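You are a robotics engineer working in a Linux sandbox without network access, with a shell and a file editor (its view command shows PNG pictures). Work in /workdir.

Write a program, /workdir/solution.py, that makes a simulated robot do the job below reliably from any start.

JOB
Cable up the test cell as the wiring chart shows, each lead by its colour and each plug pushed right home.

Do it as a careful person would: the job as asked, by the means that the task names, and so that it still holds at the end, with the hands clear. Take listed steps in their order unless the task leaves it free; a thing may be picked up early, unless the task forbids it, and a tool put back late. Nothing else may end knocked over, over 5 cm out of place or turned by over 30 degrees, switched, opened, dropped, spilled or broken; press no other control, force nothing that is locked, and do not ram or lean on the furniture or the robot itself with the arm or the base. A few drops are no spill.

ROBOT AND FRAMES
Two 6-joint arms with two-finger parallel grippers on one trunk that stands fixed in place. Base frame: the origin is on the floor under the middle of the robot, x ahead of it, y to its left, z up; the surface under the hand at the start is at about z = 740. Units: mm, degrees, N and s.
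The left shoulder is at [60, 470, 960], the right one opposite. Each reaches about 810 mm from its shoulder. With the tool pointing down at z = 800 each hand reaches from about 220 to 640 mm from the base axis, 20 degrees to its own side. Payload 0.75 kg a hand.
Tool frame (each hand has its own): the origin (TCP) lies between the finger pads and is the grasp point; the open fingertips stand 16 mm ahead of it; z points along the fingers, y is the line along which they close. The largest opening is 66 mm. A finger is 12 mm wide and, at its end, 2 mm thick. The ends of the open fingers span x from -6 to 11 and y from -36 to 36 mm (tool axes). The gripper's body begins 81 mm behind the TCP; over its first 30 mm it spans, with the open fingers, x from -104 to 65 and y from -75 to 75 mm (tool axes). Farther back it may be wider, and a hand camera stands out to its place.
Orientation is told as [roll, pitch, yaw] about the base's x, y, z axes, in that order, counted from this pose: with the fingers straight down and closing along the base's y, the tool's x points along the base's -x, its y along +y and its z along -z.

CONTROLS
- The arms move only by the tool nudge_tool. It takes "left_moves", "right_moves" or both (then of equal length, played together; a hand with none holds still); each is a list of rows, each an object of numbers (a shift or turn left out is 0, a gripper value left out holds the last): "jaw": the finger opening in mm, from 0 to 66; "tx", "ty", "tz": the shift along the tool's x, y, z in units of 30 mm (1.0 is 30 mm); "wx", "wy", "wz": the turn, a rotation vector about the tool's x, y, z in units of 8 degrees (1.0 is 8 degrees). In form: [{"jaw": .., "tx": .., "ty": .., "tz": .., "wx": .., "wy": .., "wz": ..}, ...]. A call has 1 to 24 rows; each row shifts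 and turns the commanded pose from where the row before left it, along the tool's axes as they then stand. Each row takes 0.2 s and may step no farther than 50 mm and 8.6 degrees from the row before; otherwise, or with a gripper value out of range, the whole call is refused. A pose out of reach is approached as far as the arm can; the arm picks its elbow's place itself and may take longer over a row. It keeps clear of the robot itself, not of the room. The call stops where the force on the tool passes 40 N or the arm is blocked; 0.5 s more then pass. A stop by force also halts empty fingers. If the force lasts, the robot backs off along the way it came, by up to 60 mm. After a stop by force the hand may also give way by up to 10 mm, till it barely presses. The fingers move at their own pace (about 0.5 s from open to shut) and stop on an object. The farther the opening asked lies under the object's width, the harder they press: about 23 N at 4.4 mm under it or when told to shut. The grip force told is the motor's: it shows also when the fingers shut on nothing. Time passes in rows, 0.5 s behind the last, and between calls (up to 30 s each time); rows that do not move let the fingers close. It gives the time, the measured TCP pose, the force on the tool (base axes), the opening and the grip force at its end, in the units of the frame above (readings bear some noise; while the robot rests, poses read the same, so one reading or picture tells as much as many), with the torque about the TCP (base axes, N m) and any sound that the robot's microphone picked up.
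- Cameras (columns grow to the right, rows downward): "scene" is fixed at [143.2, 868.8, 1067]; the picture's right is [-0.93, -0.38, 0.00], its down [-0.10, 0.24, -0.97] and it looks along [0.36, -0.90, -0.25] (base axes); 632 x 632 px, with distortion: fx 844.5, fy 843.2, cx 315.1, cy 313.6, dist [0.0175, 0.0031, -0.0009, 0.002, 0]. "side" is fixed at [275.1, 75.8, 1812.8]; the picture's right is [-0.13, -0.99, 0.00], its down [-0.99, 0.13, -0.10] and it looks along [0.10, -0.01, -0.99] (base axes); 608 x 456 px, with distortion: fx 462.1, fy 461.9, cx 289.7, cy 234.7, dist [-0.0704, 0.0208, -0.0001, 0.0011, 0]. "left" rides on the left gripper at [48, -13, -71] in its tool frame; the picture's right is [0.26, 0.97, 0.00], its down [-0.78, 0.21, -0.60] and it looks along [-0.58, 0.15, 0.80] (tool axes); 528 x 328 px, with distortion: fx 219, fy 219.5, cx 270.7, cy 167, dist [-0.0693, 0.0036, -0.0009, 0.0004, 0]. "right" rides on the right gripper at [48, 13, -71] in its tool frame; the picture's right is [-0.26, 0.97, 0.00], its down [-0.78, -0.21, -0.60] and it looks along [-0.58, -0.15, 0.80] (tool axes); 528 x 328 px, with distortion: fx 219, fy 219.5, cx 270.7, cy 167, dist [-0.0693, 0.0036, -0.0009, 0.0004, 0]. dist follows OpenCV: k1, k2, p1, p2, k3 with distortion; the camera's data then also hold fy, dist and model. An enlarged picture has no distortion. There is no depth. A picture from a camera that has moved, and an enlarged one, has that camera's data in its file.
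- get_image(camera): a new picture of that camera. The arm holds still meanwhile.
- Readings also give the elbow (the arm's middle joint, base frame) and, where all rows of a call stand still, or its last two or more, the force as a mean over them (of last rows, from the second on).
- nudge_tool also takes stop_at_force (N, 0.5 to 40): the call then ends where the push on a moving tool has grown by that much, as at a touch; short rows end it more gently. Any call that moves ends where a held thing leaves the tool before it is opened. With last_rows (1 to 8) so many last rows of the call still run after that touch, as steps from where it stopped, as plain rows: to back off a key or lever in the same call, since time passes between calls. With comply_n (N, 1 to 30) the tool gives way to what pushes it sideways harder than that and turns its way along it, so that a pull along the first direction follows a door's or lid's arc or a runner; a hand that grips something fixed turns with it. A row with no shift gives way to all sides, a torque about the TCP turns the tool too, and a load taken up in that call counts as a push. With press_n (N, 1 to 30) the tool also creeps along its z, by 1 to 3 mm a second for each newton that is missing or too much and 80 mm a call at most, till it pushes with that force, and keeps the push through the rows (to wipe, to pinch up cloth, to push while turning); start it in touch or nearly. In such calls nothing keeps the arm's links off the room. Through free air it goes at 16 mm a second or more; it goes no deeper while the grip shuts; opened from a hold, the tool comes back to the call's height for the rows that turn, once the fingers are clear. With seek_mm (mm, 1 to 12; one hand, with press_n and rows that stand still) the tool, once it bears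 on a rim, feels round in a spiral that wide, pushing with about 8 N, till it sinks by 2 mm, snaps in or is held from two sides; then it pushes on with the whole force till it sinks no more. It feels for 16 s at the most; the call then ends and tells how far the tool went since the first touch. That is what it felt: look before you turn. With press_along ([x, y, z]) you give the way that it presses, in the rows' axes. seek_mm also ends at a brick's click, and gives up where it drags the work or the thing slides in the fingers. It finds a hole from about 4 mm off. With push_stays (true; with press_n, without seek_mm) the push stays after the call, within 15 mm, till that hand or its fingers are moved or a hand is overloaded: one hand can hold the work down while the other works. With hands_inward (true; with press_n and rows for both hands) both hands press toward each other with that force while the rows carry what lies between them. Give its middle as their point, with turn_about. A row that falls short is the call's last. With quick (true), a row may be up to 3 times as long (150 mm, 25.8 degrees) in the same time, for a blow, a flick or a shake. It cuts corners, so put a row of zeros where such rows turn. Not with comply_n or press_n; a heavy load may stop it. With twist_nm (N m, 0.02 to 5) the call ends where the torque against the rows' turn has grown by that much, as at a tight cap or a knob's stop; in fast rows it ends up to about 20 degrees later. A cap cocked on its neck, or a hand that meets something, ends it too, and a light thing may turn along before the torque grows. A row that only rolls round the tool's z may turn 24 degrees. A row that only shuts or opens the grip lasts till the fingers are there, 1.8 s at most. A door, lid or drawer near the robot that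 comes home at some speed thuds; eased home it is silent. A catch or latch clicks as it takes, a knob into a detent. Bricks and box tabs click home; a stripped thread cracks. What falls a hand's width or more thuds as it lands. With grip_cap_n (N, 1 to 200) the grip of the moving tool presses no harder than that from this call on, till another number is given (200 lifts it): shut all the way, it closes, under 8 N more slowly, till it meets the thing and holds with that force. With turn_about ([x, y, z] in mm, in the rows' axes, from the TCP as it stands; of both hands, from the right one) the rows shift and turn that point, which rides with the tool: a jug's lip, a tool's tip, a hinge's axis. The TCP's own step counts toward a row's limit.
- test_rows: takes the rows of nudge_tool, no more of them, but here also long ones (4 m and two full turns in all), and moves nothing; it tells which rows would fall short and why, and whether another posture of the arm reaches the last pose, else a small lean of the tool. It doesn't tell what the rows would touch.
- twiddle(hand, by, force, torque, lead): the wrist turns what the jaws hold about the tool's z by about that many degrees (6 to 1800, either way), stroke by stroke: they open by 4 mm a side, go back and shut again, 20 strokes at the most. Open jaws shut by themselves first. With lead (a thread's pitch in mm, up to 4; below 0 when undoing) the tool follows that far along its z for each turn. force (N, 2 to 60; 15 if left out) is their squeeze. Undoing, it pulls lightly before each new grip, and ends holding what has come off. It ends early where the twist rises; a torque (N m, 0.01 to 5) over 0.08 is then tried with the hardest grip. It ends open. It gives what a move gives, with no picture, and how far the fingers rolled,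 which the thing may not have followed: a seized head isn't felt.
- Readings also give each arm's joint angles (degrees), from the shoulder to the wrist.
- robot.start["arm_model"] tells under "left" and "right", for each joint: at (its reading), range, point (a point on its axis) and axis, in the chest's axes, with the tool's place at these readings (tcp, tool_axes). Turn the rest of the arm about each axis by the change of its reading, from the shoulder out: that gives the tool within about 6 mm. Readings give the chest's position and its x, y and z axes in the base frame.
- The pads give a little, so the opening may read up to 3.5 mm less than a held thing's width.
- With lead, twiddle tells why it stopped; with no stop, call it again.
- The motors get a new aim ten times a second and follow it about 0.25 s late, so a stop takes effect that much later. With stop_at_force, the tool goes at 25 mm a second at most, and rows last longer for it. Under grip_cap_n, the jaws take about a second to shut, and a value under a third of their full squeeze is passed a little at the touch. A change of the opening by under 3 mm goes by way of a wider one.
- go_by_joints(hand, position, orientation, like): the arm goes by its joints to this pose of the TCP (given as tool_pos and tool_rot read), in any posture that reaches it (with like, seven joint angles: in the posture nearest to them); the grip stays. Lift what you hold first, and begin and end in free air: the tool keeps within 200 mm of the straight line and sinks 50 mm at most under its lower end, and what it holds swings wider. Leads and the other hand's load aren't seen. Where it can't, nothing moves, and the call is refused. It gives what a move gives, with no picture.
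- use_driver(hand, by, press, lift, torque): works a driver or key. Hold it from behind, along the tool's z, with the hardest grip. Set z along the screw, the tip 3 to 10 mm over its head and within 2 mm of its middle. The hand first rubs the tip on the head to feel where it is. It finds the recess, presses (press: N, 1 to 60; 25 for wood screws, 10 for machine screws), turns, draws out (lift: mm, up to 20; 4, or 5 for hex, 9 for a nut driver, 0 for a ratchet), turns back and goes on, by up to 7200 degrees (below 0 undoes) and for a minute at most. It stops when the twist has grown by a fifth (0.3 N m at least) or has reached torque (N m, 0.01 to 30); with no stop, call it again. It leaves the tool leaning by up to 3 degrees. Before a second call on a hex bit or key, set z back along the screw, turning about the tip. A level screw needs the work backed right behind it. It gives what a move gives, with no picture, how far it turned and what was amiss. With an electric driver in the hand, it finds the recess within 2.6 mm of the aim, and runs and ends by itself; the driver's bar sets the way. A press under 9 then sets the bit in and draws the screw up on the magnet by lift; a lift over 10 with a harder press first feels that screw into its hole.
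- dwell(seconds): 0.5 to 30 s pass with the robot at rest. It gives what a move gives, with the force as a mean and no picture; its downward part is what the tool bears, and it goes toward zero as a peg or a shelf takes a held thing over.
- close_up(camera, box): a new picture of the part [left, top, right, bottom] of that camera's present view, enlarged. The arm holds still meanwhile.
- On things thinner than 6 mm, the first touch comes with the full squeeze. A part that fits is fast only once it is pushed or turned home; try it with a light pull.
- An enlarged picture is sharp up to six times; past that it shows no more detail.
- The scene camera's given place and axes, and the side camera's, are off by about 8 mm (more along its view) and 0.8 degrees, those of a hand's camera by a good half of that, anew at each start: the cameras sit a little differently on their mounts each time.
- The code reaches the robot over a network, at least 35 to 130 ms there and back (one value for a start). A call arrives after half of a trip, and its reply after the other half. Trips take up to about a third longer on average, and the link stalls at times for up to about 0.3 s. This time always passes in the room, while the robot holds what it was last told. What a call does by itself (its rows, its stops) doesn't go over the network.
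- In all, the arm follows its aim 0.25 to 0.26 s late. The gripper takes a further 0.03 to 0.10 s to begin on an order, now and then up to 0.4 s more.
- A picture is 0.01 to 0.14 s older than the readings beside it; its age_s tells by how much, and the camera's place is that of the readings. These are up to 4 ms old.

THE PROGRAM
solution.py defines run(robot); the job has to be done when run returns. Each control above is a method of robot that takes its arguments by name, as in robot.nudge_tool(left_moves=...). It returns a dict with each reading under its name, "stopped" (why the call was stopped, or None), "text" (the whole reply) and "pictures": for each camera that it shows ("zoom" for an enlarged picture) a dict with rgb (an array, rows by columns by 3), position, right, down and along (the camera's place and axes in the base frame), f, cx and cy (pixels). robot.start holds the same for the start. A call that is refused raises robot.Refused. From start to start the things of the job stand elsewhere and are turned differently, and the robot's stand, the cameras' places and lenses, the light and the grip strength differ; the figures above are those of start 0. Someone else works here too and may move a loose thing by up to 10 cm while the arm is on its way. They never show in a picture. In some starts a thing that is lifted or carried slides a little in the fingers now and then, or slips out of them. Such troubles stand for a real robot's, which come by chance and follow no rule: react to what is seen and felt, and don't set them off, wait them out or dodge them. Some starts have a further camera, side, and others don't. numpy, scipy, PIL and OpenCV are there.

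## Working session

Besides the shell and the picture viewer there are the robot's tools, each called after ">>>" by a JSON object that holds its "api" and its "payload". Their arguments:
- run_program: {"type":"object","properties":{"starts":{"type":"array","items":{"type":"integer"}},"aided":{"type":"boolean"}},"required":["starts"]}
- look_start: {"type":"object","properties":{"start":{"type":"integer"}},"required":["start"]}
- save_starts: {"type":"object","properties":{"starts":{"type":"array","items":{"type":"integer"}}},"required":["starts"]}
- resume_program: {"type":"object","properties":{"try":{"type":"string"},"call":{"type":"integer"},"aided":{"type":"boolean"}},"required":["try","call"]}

Start 0 reads:
time: 0.0
left_tool_pos: [400.9, 190.5, 990.8]
left_tool_rot: [0.6, 0.8, -0.1]
left_contact_force: [-0.6, 0.0, -0.5]
left_wrist_torque: [0.01, -0.05, -0.01]
left_finger_gap: 65.9
left_finger_force: 0.0
left_joint angles: [39.4, 17.4, 0.0, 79.8, 0.1, 83.8, 39.2]
left_elbow: [174.3, 374.2, 1225.9]
right_tool_pos: [325.2, -136.5, 1023.9]
right_tool_rot: [-0.7, 0.5, 0.1]
right_contact_force: [-0.3, 0.5, -0.6]
right_wrist_torque: [0.0, 0.04, 0.03]
right_finger_gap: 65.8
right_finger_force: 0.0
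right_joint angles: [51.5, 13.8, 0.0, 78.8, 0.0, 88.3, 51.4]
right_elbow: [140.6, -368.8, 1237.3]
chest position: [-0.2, -0.1, 960.0]
chest axes: [[1.0, 0.0, 0.0], [0.0, 1.0, 0.0], [0.0, 0.0, 1.0]]
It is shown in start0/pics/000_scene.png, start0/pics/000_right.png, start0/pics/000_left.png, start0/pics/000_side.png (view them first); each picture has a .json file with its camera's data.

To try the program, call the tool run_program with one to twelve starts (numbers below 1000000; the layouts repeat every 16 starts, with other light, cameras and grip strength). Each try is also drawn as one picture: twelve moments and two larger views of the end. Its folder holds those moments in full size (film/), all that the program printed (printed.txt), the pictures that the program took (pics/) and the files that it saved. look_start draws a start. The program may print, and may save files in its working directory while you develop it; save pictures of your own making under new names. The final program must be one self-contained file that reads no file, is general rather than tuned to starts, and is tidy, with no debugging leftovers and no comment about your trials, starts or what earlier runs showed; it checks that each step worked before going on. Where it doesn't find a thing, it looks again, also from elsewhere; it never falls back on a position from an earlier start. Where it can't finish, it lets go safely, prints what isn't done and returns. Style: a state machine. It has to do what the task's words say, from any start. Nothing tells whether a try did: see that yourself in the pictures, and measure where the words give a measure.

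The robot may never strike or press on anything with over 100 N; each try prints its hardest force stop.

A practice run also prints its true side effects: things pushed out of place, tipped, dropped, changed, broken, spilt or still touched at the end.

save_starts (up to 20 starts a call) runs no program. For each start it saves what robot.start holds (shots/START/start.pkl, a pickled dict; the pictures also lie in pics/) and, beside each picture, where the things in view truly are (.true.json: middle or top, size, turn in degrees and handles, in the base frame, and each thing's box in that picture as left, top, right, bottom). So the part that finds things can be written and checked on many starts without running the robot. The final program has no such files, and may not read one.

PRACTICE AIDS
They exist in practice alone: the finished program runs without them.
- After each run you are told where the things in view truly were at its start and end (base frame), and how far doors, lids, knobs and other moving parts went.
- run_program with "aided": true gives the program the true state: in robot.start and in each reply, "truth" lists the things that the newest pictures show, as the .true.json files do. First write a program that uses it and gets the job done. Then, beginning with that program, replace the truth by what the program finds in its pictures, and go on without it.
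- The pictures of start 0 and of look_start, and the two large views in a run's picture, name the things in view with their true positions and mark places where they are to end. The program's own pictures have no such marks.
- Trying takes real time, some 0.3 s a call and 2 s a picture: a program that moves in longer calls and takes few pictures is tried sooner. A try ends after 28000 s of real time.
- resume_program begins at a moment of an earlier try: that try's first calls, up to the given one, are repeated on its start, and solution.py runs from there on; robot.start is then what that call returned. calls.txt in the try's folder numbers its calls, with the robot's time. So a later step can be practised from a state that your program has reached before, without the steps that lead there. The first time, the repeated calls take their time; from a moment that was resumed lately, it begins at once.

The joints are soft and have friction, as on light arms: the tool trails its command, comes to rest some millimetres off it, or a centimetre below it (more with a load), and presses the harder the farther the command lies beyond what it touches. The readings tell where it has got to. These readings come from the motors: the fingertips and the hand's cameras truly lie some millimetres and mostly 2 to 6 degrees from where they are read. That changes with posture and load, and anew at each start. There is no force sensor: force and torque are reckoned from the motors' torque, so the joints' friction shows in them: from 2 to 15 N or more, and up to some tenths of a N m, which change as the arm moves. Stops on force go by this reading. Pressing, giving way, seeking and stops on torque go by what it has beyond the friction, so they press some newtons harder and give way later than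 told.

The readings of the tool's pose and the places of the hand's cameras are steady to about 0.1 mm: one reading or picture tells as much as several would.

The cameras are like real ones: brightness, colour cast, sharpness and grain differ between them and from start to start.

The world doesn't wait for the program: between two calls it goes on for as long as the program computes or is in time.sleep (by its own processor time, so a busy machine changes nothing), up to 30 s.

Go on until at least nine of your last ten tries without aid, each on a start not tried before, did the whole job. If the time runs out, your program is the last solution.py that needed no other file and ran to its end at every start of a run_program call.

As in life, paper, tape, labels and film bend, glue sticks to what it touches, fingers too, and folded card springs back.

```bash
cd /workdir; ls -laR . | head -50; cat start0/pics/*.json
```

```text
.:
total 16
drwxr-xr-x  4 agent agent 4096 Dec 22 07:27 .
drwxr-xr-x 22 root  root  4096 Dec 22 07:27 ..
drwxr-xr-x  2 agent agent 4096 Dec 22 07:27 pics
drwxr-xr-x  3 agent agent 4096 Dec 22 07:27 start0

./pics:
total 8
drwxr-xr-x 2 agent agent 4096 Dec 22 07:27 .
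drwxr-xr-x 4 agent agent 4096 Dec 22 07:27 ..

./start0:
total 12
drwxr-xr-x 3 agent agent 4096 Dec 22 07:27 .
drwxr-xr-x 4 agent agent 4096 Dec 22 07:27 ..
drwxr-xr-x 2 agent agent 4096 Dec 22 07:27 pics

./start0/pics:
total 1344
drwxr-xr-x 2 agent agent   4096 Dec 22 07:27 .
drwxr-xr-x 3 agent agent   4096 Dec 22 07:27 ..
-rw-r--r-- 1 agent agent    274 Jan  1  1970 000_left.json
-rw-r--r-- 1 agent agent 233910 Jan  1  1970 000_left.png
-rw-r--r-- 1 agent agent    276 Jan  1  1970 000_right.json
-rw-r--r-- 1 agent agent 220624 Jan  1  1970 000_right.png
-rw-r--r-- 1 agent agent    272 Jan  1  1970 000_scene.json
-rw-r--r-- 1 agent agent 551139 Jan  1  1970 000_scene.png
-rw-r--r-- 1 agent agent    274 Jan  1  1970 000_side.json
-rw-r--r-- 1 agent agent 338615 Jan  1  1970 000_side.png
{"position": [353.2, 176.9, 1063.3], "right": [-0.2532, 0.9673, 0.0146], "down": [0.7852, 0.1966, 0.5872], "along": [0.5651, 0.1602, -0.8093], "f": 219.0, "cx": 270.7, "cy": 167.0, "fy": 219.5, "dist": [-0.0693, 0.0036, -0.0009, 0.0004, 0], "model": "radial", "age_s": 0.03}{"position": [277.8, -123.7, 1095.8], "right": [0.2542, 0.9671, -0.013], "down": [0.782, -0.1976, 0.5912], "along": [0.5691, -0.1604, -0.8064], "f": 219.0, "cx": 270.7, "cy": 167.0, "fy": 219.5, "dist": [-0.0693, 0.0036, -0.0009, 0.0004, 0], "model": "radial", "age_s": 0.048}{"position": [143.2, 868.8, 1067.0], "right": [-0.9264, -0.3766, 0.0], "down": [-0.0957, 0.2353, -0.9672], "along": [0.3642, -0.896, -0.254], "f": 844.5, "cx": 315.1, "cy": 313.6, "fy": 843.2, "dist": [0.0175, 0.0031, -0.0009, 0.002, 0], "model": "radial", "age_s": 0.079}{"position": [275.1, 75.8, 1812.8], "right": [-0.1335, -0.991, 0.0], "down": [-0.9858, 0.1328, -0.1023], "along": [0.1014, -0.0137, -0.9948], "f": 462.1, "cx": 289.7, "cy": 234.7,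 "fy": 461.9, "dist": [-0.0704, 0.0208, -0.0001, 0.0011, 0], "model": "radial", "age_s": 0.082}
```

View /workdir/start0/pics/000_scene.png

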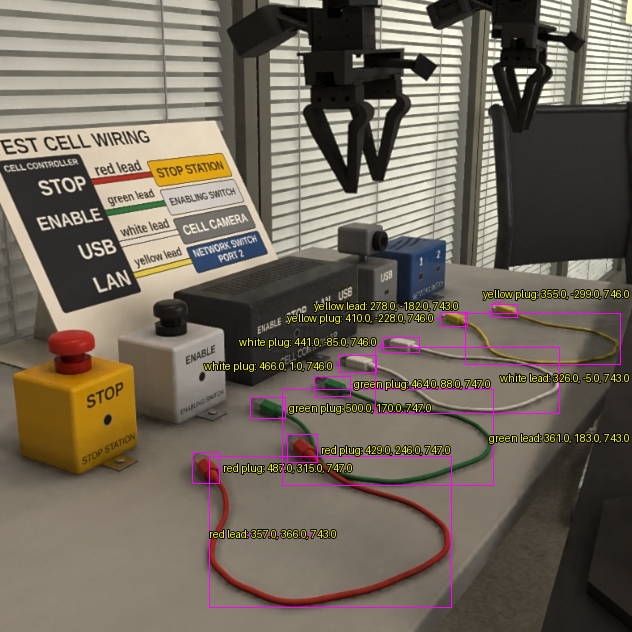

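View /workdir/start0/pics/000_right.png

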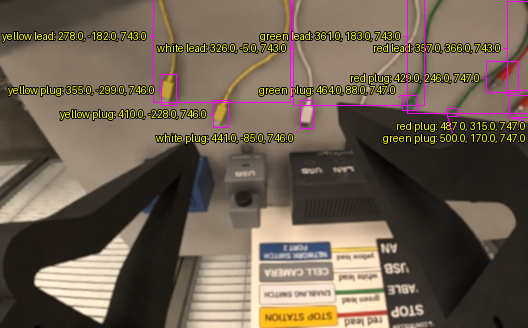

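View /workdir/start0/pics/000_left.png

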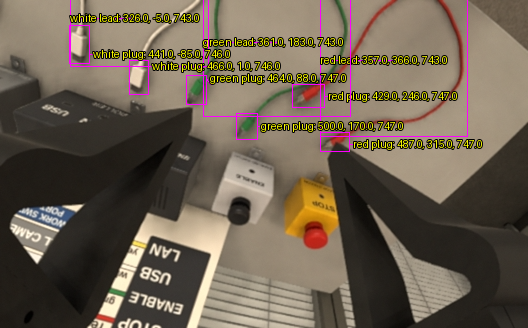

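View /workdir/start0/pics/000_side.png

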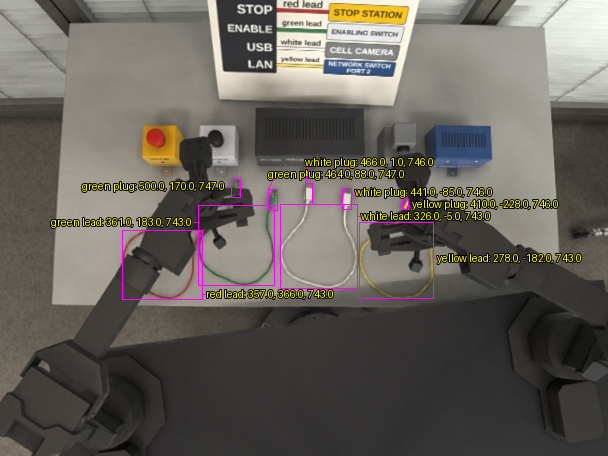

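>>> {"api": "save_starts", "payload": {"starts": [0,1,2,3,4,5,6,7,8,9,10,11,12,13,14,15]}}

```text
shots/0: start.pkl, pics/000_scene.true.json, pics/000_right.true.json, pics/000_left.true.json, pics/000_side.true.json
shots/1: start.pkl, pics/000_scene.true.json, pics/000_right.true.json, pics/000_left.true.json, pics/000_side.true.json
shots/2: start.pkl, pics/000_scene.true.json, pics/000_right.true.json, pics/000_left.true.json, pics/000_side.true.json
shots/3: start.pkl, pics/000_scene.true.json, pics/000_right.true.json, pics/000_left.true.json, pics/000_side.true.json
shots/4: start.pkl, pics/000_scene.true.json, pics/000_right.true.json, pics/000_left.true.json, pics/000_side.true.json
shots/5: start.pkl, pics/000_scene.true.json, pics/000_right.true.json, pics/000_left.true.json, pics/000_side.true.json
shots/6: start.pkl, pics/000_scene.true.json, pics/000_right.true.json, pics/000_left.true.json, pics/000_side.true.json
shots/7: start.pkl, pics/000_scene.true.json, pics/000_right.true.json, pics/000_left.true.json, pics/000_side.true.json
shots/8: start.pkl, pics/000_scene.true.json, pics/000_right.true.json, pics/000_left.true.json, pics/000_side.true.json
shots/9: start.pkl, pics/000_scene.true.json, pics/000_right.true.json, pics/000_left.true.json, pics/000_side.true.json
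shots/10: start.pkl, pics/000_scene.true.json, pics/000_right.true.json, pics/000_left.true.json, pics/000_side.true.json
shots/11: start.pkl, pics/000_scene.true.json, pics/000_right.true.json, pics/000_left.true.json, pics/000_side.true.json
shots/12: start.pkl, pics/000_scene.true.json, pics/000_right.true.json, pics/000_left.true.json, pics/000_side.true.json
shots/13: start.pkl, pics/000_scene.true.json, pics/000_right.true.json, pics/000_left.true.json, pics/000_side.true.json
shots/14: start.pkl, pics/000_scene.true.json, pics/000_right.true.json, pics/000_left.true.json, pics/000_side.true.json
shots/15: start.pkl, pics/000_scene.true.json, pics/000_right.true.json, pics/000_left.true.json, pics/000_side.true.json
```

```bash
cd /workdir; nproc; free -g; python3 -c "import sys, cv2, scipy, numpy, PIL; print(sys.version, cv2.__version__, scipy.__version__, numpy.__version__, PIL.__version__)"; pip list 2>/dev/null | head -50; fc-list | head
```

```text
2
               total        used        free      shared  buff/cache   available
Mem:               3           0           3           0           0           3
Swap:              0           0           0
3.13.15 (main, Aug  5 2026, 12:25:43) [GCC 15.3.0] 4.12.0 1.16.1 2.3.5 12.3.0bash: fc-list: command not found
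```

```bash
cd /workdir; ls shots/0 shots/0/pics; cat shots/0/pics/000_scene.true.json; echo; python3 -c "
import pickle
s=pickle.load(open('shots/0/start.pkl','rb'))
for k,v in s.items():
    if k=='pictures':
        for c,p in v.items(): print(c,{a:(b.shape if a=='rgb' else b) for a,b in p.items()})
    else: print(k,':',v)
"
```

```text
shots/0:
pics
start.pkl

shots/0/pics:
000_left.json
000_left.png
000_left.true.json
000_right.json
000_right.png
000_right.true.json
000_scene.json
000_scene.png
000_scene.true.json
000_side.json
000_side.png
000_side.true.json
{"time_s": 0.0, "things": [{"name": "red lead", "centre": [357.0, 366.0, 743.0], "corners": [[470.0, 329.0, 748.0], [352.0, 454.0, 742.0], [269.0, 345.0, 742.0], [412.0, 261.0, 748.0]], "top_z": 748.0, "box": [209, 456, 451, 607]}, {"name": "red plug", "centre": [487.0, 315.0, 747.0], "size": [13.0, 15.0, 49.0], "yaw": -130.0, "tilt": 90, "foot_top_z": [740.0, 755.0], "box": [192, 452, 219, 483]}, {"name": "red plug", "centre": [429.0, 246.0, 747.0], "size": [13.0, 15.0, 49.0], "yaw": -130.0, "tilt": 90, "foot_top_z": [740.0, 755.0], "box": [287, 434, 317, 462]}, {"name": "green lead", "centre": [361.0, 183.0, 743.0], "corners": [[479.0, 180.0, 748.0], [337.0, 266.0, 742.0], [280.0, 148.0, 742.0], [443.0, 97.0, 748.0]], "top_z": 748.0, "box": [282, 389, 493, 485]}, {"name": "green plug", "centre": [500.0, 170.0, 747.0], "size": [13.0, 15.0, 49.0], "yaw": -114.0, "tilt": 90, "foot_top_z": [740.0, 755.0], "box": [250, 397, 285, 418]}, {"name": "green plug", "centre": [464.0, 88.0, 747.0], "size": [13.0, 15.0, 49.0], "yaw": -114.0, "tilt": 90, "foot_top_z": [740.0, 755.0], "box": [314, 376, 350, 396]}, {"name": "white lead", "centre": [326.0, -5.0, 743.0], "corners": [[444.0, 7.0, 746.0], [292.0, 75.0, 742.0],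 [251.0, -50.0, 742.0], [419.0, -79.0, 746.0]], "top_z": 746.0, "box": [375, 347, 559, 413]}, {"name": "white plug", "centre": [466.0, 1.0, 746.0], "size": [17.0, 12.0, 49.0], "yaw": -106.0, "tilt": 90, "foot_top_z": [740.0, 752.0], "box": [339, 355, 376, 372]}, {"name": "white plug", "centre": [441.0, -85.0, 746.0], "size": [17.0, 12.0, 49.0], "yaw": -106.0, "tilt": 90, "foot_top_z": [740.0, 752.0], "box": [383, 337, 419, 352]}, {"name": "yellow lead", "centre": [278.0, -182.0, 743.0], "corners": [[392.0, -214.0, 746.0], [281.0, -96.0, 742.0], [195.0, -205.0, 742.0], [337.0, -285.0, 746.0]], "top_z": 746.0, "box": [465, 313, 620, 364]}, {"name": "yellow plug", "centre": [410.0, -228.0, 746.0], "size": [15.0, 12.0, 50.0], "yaw": -128.0, "tilt": 90, "foot_top_z": [740.0, 752.0], "box": [440, 312, 467, 326]}, {"name": "yellow plug", "centre": [355.0, -299.0, 746.0], "size": [15.0, 12.0, 50.0], "yaw": -128.0, "tilt": 90, "foot_top_z": [740.0, 752.0], "box": [491, 304, 517, 317]}]}
stopped : None
text : time: 0.0
left_tool_pos: [400.9, 190.5, 990.8]
left_tool_rot: [0.6, 0.8, -0.1]
left_contact_force: [-0.6, 0.0, -0.5]
left_wrist_torque: [0.01, -0.05, -0.01]
left_finger_gap: 65.9
left_finger_force: 0.0
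left_joint angles: [39.4, 17.4, 0.0, 79.8, 0.1, 83.8, 39.2]
left_elbow: [174.3, 374.2, 1225.9]
right_tool_pos: [325.2, -136.5, 1023.9]
right_tool_rot: [-0.7, 0.5, 0.1]
right_contact_force: [-0.3, 0.5, -0.6]
right_wrist_torque: [0.0, 0.04, 0.03]
right_finger_gap: 65.8
right_finger_force: 0.0
right_joint angles: [51.5, 13.8, 0.0, 78.8, 0.0, 88.3, 51.4]
right_elbow: [140.6, -368.8, 1237.3]
chest position: [-0.2, -0.1, 960.0]
chest axes: [[1.0, 0.0, 0.0], [0.0, 1.0, 0.0], [0.0, 0.0, 1.0]]
time : 0.0
left_tool_pos : [400.9, 190.5, 990.8]
left_tool_rot : [0.6, 0.8, -0.1]
left_contact_force : [-0.6, 0.0, -0.5]
left_wrist_torque : [0.01, -0.05, -0.01]
left_finger_gap : 65.9
left_finger_force : 0.0
left_joint angles : [39.4, 17.4, 0.0, 79.8, 0.1, 83.8, 39.2]
left_elbow : [174.3, 374.2, 1225.9]
right_tool_pos : [325.2, -136.5, 1023.9]
right_tool_rot : [-0.7, 0.5, 0.1]
right_contact_force : [-0.3, 0.5, -0.6]
right_wrist_torque : [0.0, 0.04, 0.03]
right_finger_gap : 65.8
right_finger_force : 0.0
right_joint angles : [51.5, 13.8, 0.0, 78.8, 0.0, 88.3, 51.4]
right_elbow : [140.6, -368.8, 1237.3]
chest position : [-0.2, -0.1, 960.0]
chest axes : [[1.0, 0.0, 0.0], [0.0, 1.0, 0.0], [0.0, 0.0, 1.0]]
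scene {'position': array([ 143.2,  868.8, 1067. ]), 'right': array([-0.9264, -0.3766,  0.    ]), 'down': array([-0.0957,  0.2353, -0.9672]), 'along': array([ 0.3642, -0.896 , -0.254 ]), 'f': 844.5, 'cx': 315.1, 'cy': 313.6, 'fy': 843.2, 'dist': array([ 0.0175,  0.0031, -0.0009,  0.002 ,  0.    ]), 'model': 'radial', 'age_s': 0.079, 'rgb': (632, 632, 3)}
right {'position': array([ 277.8, -123.7, 1095.8]), 'right': array([ 0.2542,  0.9671, -0.013 ]), 'down': array([ 0.782 , -0.1976,  0.5912]), 'along': array([ 0.5691, -0.1604, -0.8064]), 'f': 219.0, 'cx': 270.7, 'cy': 167.0, 'fy': 219.5, 'dist': array([-0.0693,  0.0036, -0.0009,  0.0004,  0.    ]), 'model': 'radial', 'age_s': 0.048, 'rgb': (328, 528, 3)}
left {'position': array([ 353.2,  176.9, 1063.3]), 'right': array([-0.2532,  0.9673,  0.0146]), 'down': array([0.7852, 0.1966, 0.5872]), 'along': array([ 0.5651,  0.1602, -0.8093]), 'f': 219.0, 'cx': 270.7, 'cy': 167.0, 'fy': 219.5, 'dist': array([-0.0693,  0.0036, -0.0009,  0.0004,  0.    ]), 'model': 'radial', 'age_s': 0.03, 'rgb': (328, 528, 3)}
side {'position': array([ 275.1,   75.8, 1812.8]), 'right': array([-0.1335, -0.991 ,  0.    ]), 'down': array([-0.9858,  0.1328, -0.1023]), 'along': array([ 0.1014, -0.0137, -0.9948]), 'f': 462.1, 'cx': 289.7, 'cy': 234.7, 'fy': 461.9, 'dist': array([-0.0704,  0.0208, -0.0001,  0.0011,  0.    ]), 'model': 'radial', 'age_s': 0.082, 'rgb': (456, 608, 3)}
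arm_model : {'left': {'at': [39.35, 17.44, 0.0, 79.8, 0.08, 83.76, 39.16], 'range': [[-175.0, 175.0], [-104.0, 70.0], [0.0, 0.0], [2.0, 178.0], [-175.0, 175.0], [-105.0, 126.0], [-175.0, 175.0]], 'point': [[60.0, 470.0, -48.1], [60.0, 470.0, 0.0], [60.0, 470.0, 0.0], [173.5, 377.0, 268.4], [326.9, 251.2, 243.2], [403.6, 188.3, 230.6], [402.1, 189.3, 125.8]], 'axis': [[0.0, 0.0, -1.0], [0.6341, 0.7733, 0.0], [0.0, 0.0, 0.0], [0.6341, 0.7733, 0.0], [-0.7671, 0.629, 0.126], [0.6339, 0.7734, -0.0014], [0.0144, -0.01, 0.9998]], 'slides': [False, False, False, False, False, False, False], 'tcp': [400.8, 190.3, 30.8], 'tool_axes': [[-0.9999, 0.0023, 0.0136], [0.0025, 0.9999, 0.01], [-0.0136, 0.01, -0.9999]]}, 'right': {'at': [51.54, 13.81, 0.0, 78.78, 0.0, 88.31, 51.38], 'range': [[-175.0, 175.0], [-104.0, 70.0], [0.0, 0.0], [2.0, 178.0], [-175.0, 175.0], [-105.0, 126.0], [-175.0, 175.0]], 'point': [[60.0, -470.0, -48.0], [60.0, -470.0, 0.0], [60.0, -470.0, 0.0], [140.5, -368.7, 277.1], [264.8, -212.2, 268.1], [326.9, -134.0, 263.6], [325.9, -135.3, 158.9]], 'axis': [[0.0, 0.0, 1.0], [-0.783, 0.622, 0.0], [0.0, 0.0, 0.0], [-0.783, 0.622, 0.0], [0.6214, 0.7822, -0.0451], [-0.783, 0.622, -0.0001], [-0.0096, -0.0122, -0.9999]], 'slides': [False, False, False, False, False, False, False], 'tcp': [325.1, -136.4, 63.9], 'tool_axes': [[-1.0, -0.002, 0.0088], [-0.0021, 0.9999, -0.0122], [-0.0088, -0.0122, -0.9999]]}}
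```

```bash
cd /workdir; mkdir -p v; cat > mont.py <<'E'
import pickle,numpy as np,cv2,sys
def load(s): return pickle.load(open(f'/workdir/shots/{s}/start.pkl','rb'))
def grid(ims,nc):
    h=max(i.shape[0] for i in ims); w=max(i.shape[1] for i in ims)
    nr=(len(ims)+nc-1)//nc
    G=np.zeros((nr*h,nc*w,3),np.uint8)
    for k,i in enumerate(ims):
        if i.ndim==2: i=np.dstack([i]*3)
        G[k//nc*h:k//nc*h+i.shape[0],k%nc*w:k%nc*w+i.shape[1]]=i
    return G
def save(n,G): cv2.imwrite(n,np.ascontiguousarray(G[...,::-1]))
if __name__=='__main__':
    for cam in ['scene','side']:
        ims=[]
        for s in range(16):
            d=load(s)
            if cam in d['pictures']:
                p=d['pictures'][cam]
                i=p['rgb'].copy(); cv2.putText(i,str(s),(5,30),0,1,(255,0,255),2); ims.append(i)
                print(s,cam,p['position'],p['along'],p['f'],i.shape)
        for k in range(0,len(ims),6): save(f'v/{cam}{k//6}.png',grid(ims[k:k+6],3))
    for s in range(16):
        d=load(s); print(s,d['left_tool_pos'],d['right_tool_pos'],d['chest position'],list(d['pictures']), d['pictures']['left']['f'],d['pictures']['left']['rgb'].shape,d['pictures']['right']['f'], d['arm_model']['left']['point'][1])
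E
python3 mont.py; ls v
```

```text
0 scene [ 143.2  868.8 1067. ] [ 0.3642 -0.896  -0.254 ] 844.5 (632, 632, 3)
1 scene [ 695.2  461.4 1668.5] [-0.3665 -0.4081 -0.8361] 539.5 (632, 632, 3)
2 scene [ 345.4  763.6 1462.5] [ 0.0321 -0.7602 -0.6489] 612.0 (632, 632, 3)
3 scene [ 224.5  699.7 1470.2] [ 0.199  -0.6909 -0.695 ] 645.4 (632, 632, 3)
4 scene [ 323.8  778.6 1426.7] [ 0.0537 -0.7968 -0.6019] 616.7 (632, 632, 3)
5 scene [ 129.8 -680.  1472. ] [ 0.266   0.6864 -0.6768] 646.7 (632, 632, 3)
6 scene [ 244.6  743.1 1432.5] [ 0.1533 -0.7386 -0.6565] 639.3 (632, 632, 3)
7 scene [  64.5 -804.6 1065.8] [ 0.4701  0.8532 -0.2258] 794.0 (632, 632, 3)
8 scene [ 126.8  721.6 1469.3] [ 0.2365 -0.7185 -0.654 ] 616.7 (632, 632, 3)
9 scene [ 104.4  755.2 1398.2] [ 0.2618 -0.7625 -0.5917] 615.3 (632, 632, 3)
10 scene [ 299.2  767.  1393.7] [ 0.0884 -0.779  -0.6208] 603.2 (632, 632, 3)
11 scene [ 272.4  720.9 1453.4] [ 0.1269 -0.735  -0.6661] 627.0 (632, 632, 3)
12 scene [ 577.5  545.7 1631.5] [-0.2556 -0.5072 -0.8231] 547.5 (632, 632, 3)
13 scene [ 363.8  738.1 1437.8] [ 0.0062 -0.7469 -0.6649] 571.6 (632, 632, 3)
14 scene [ 243.1  694.9 1495.3] [ 0.137  -0.6759 -0.7242] 610.4 (632, 632, 3)
15 scene [ 144.8  703.7 1436.5] [ 0.2379 -0.7484 -0.6191] 598.3 (632, 632, 3)
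0 side [ 275.1   75.8 1812.8] [ 0.1014 -0.0137 -0.9948] 462.1 (456, 608, 3)
1 side [ 127.1 -775.7 1170. ] [ 0.3133  0.8912 -0.3281] 567.3 (456, 608, 3)
2 side [ 179.4 -793.6 1192.1] [ 0.2342  0.9055 -0.3538] 551.5 (456, 608, 3)
3 side [ 111.4 -811.4 1084.7] [ 0.3382  0.9016 -0.2698] 510.0 (456, 608, 3)
4 side [ 148.9 -804.1 1068.8] [ 0.2903  0.9323 -0.2157] 571.2 (456, 608, 3)
5 side [ 157.4  825.2 1197. ] [ 0.252  -0.8999 -0.356 ] 561.1 (456, 608, 3)
6 side [  35.1 -712.6 1290.7] [ 0.3801  0.782  -0.4939] 492.5 (456, 608, 3)
7 side [ 338.7  830.  1280. ] [ 0.027  -0.8778 -0.4782] 507.0 (456, 608, 3)
8 side [-119.1 1528.3 1448.5] [ 0.2827 -0.8972 -0.3393] 588.7 (456, 608, 3)
9 side [ -96.  1547.2 1386.8] [ 0.272  -0.9126 -0.3051] 588.7 (456, 608, 3)
10 side [ 130.9 -815.1 1078.3] [ 0.2864  0.9206 -0.2654] 504.5 (456, 608, 3)
11 side [  45.8 1486.7 1551. ] [ 0.1968 -0.8894 -0.4127] 588.7 (456, 608, 3)
12 side [ 415.3  901.1 1107.1] [-0.0712 -0.9568 -0.2819] 514.6 (456, 608, 3)
13 side [ 8.0000e-01 -7.2460e+02  1.2895e+03] [ 0.4087  0.7757 -0.4809] 504.2 (456, 608, 3)
14 side [ -19.2 -734.2 1278.3] [ 0.4172  0.7761 -0.4729] 494.1 (456, 608, 3)
15 side [  69.2 -773.9 1218.7] [ 0.327   0.8531 -0.4066] 514.7 (456, 608, 3)
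0 [400.9, 190.5, 990.8] [325.2, -136.5, 1023.9] [-0.2, -0.1, 960.0] ['scene', 'right', 'left', 'side'] 219.0 (328, 528, 3) 219.0 [60.0, 470.0, 0.0]
1 [324.8, 138.5, 1036.6] [322.0, -144.7, 1064.8] [0.0, 0.1, 960.3] ['scene', 'right', 'left', 'side'] 219.0 (328, 528, 3) 219.0 [60.0, 470.0, 0.0]
2 [327.4, 131.6, 991.3] [332.5, -117.5, 991.1] [0.1, 0.0, 960.2] ['scene', 'right', 'left', 'side'] 219.0 (328, 528, 3) 219.0 [60.0, 470.0, 0.0]
3 [262.2, 123.2, 1072.0] [338.0, -99.5, 990.8] [0.1, 0.2, 960.0] ['scene', 'right', 'left', 'side'] 219.0 (328, 528, 3) 219.0 [60.0, 470.0, 0.0]
4 [359.0, 212.7, 1025.7] [317.7, -154.1, 1065.4] [-0.1, 0.1, 960.0] ['scene', 'right', 'left', 'side'] 219.0 (328, 528, 3) 219.0 [60.0, 470.0, 0.0]
5 [329.3, 125.6, 1019.7] [262.8, -121.5, 1072.0] [-0.1, -0.0, 959.9] ['scene', 'right', 'left', 'side'] 219.0 (328, 528, 3) 219.0 [60.0, 470.0, 0.0]
6 [310.7, 167.7, 1048.3] [274.7, -89.3, 1060.6] [0.2, -0.2, 960.0] ['scene', 'right', 'left', 'side'] 219.0 (328, 528, 3) 219.0 [60.0, 470.0, 0.0]
7 [357.0, 215.5, 1022.1] [328.0, -129.8, 1051.0] [-0.0, 0.0, 960.1] ['scene', 'right', 'left', 'side'] 219.0 (328, 528, 3) 219.0 [60.0, 470.0, 0.0]
8 [262.8, 121.3, 1083.9] [335.4, -108.3, 1042.1] [0.0, -0.1, 960.0] ['scene', 'right', 'left', 'side'] 219.0 (328, 528, 3) 219.0 [60.0, 470.0, 0.0]
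9 [329.5, 125.8, 1021.9] [328.3, -128.5, 991.5] [-0.1, 0.0, 960.0] ['scene', 'right', 'left', 'side'] 219.0 (328, 528, 3) 219.0 [60.0, 470.0, 0.0]
10 [303.6, 181.9, 1070.0] [328.7, -127.5, 991.5] [0.1, -0.0, 960.0] ['scene', 'right', 'left', 'side'] 219.0 (328, 528, 3) 219.0 [60.0, 470.0, 0.0]
11 [323.4, 141.4, 1063.8] [333.7, -112.5, 1045.7] [0.1, -0.1, 960.0] ['scene', 'right', 'left', 'side'] 219.0 (328, 528, 3) 219.0 [60.0, 470.0, 0.0]
12 [311.9, 166.1, 1088.4] [340.1, -92.1, 990.7] [0.0, 0.1, 960.0] ['scene', 'right', 'left', 'side'] 219.0 (328, 528, 3) 219.0 [60.0, 470.0, 0.0]
13 [321.0, 148.3, 1027.6] [331.4, -120.0, 1016.5] [-0.0, 0.0, 960.0] ['scene', 'right', 'left', 'side'] 219.0 (328, 528, 3) 219.0 [60.0, 470.0, 0.0]
14 [358.5, 213.9, 1023.6] [265.8, -112.5, 1073.6] [0.1, -0.1, 960.0] ['scene', 'right', 'left', 'side'] 219.0 (328, 528, 3) 219.0 [60.0, 470.0, 0.0]
15 [326.5, 134.8, 1035.9] [270.9, -99.3, 1058.4] [0.0, -0.2, 959.8] ['scene', 'right', 'left', 'side'] 219.0 (328, 528, 3) 219.0 [60.0, 470.0, 0.0]
scene0.png
scene1.png
scene2.png
side0.png
side1.png
side2.png
```

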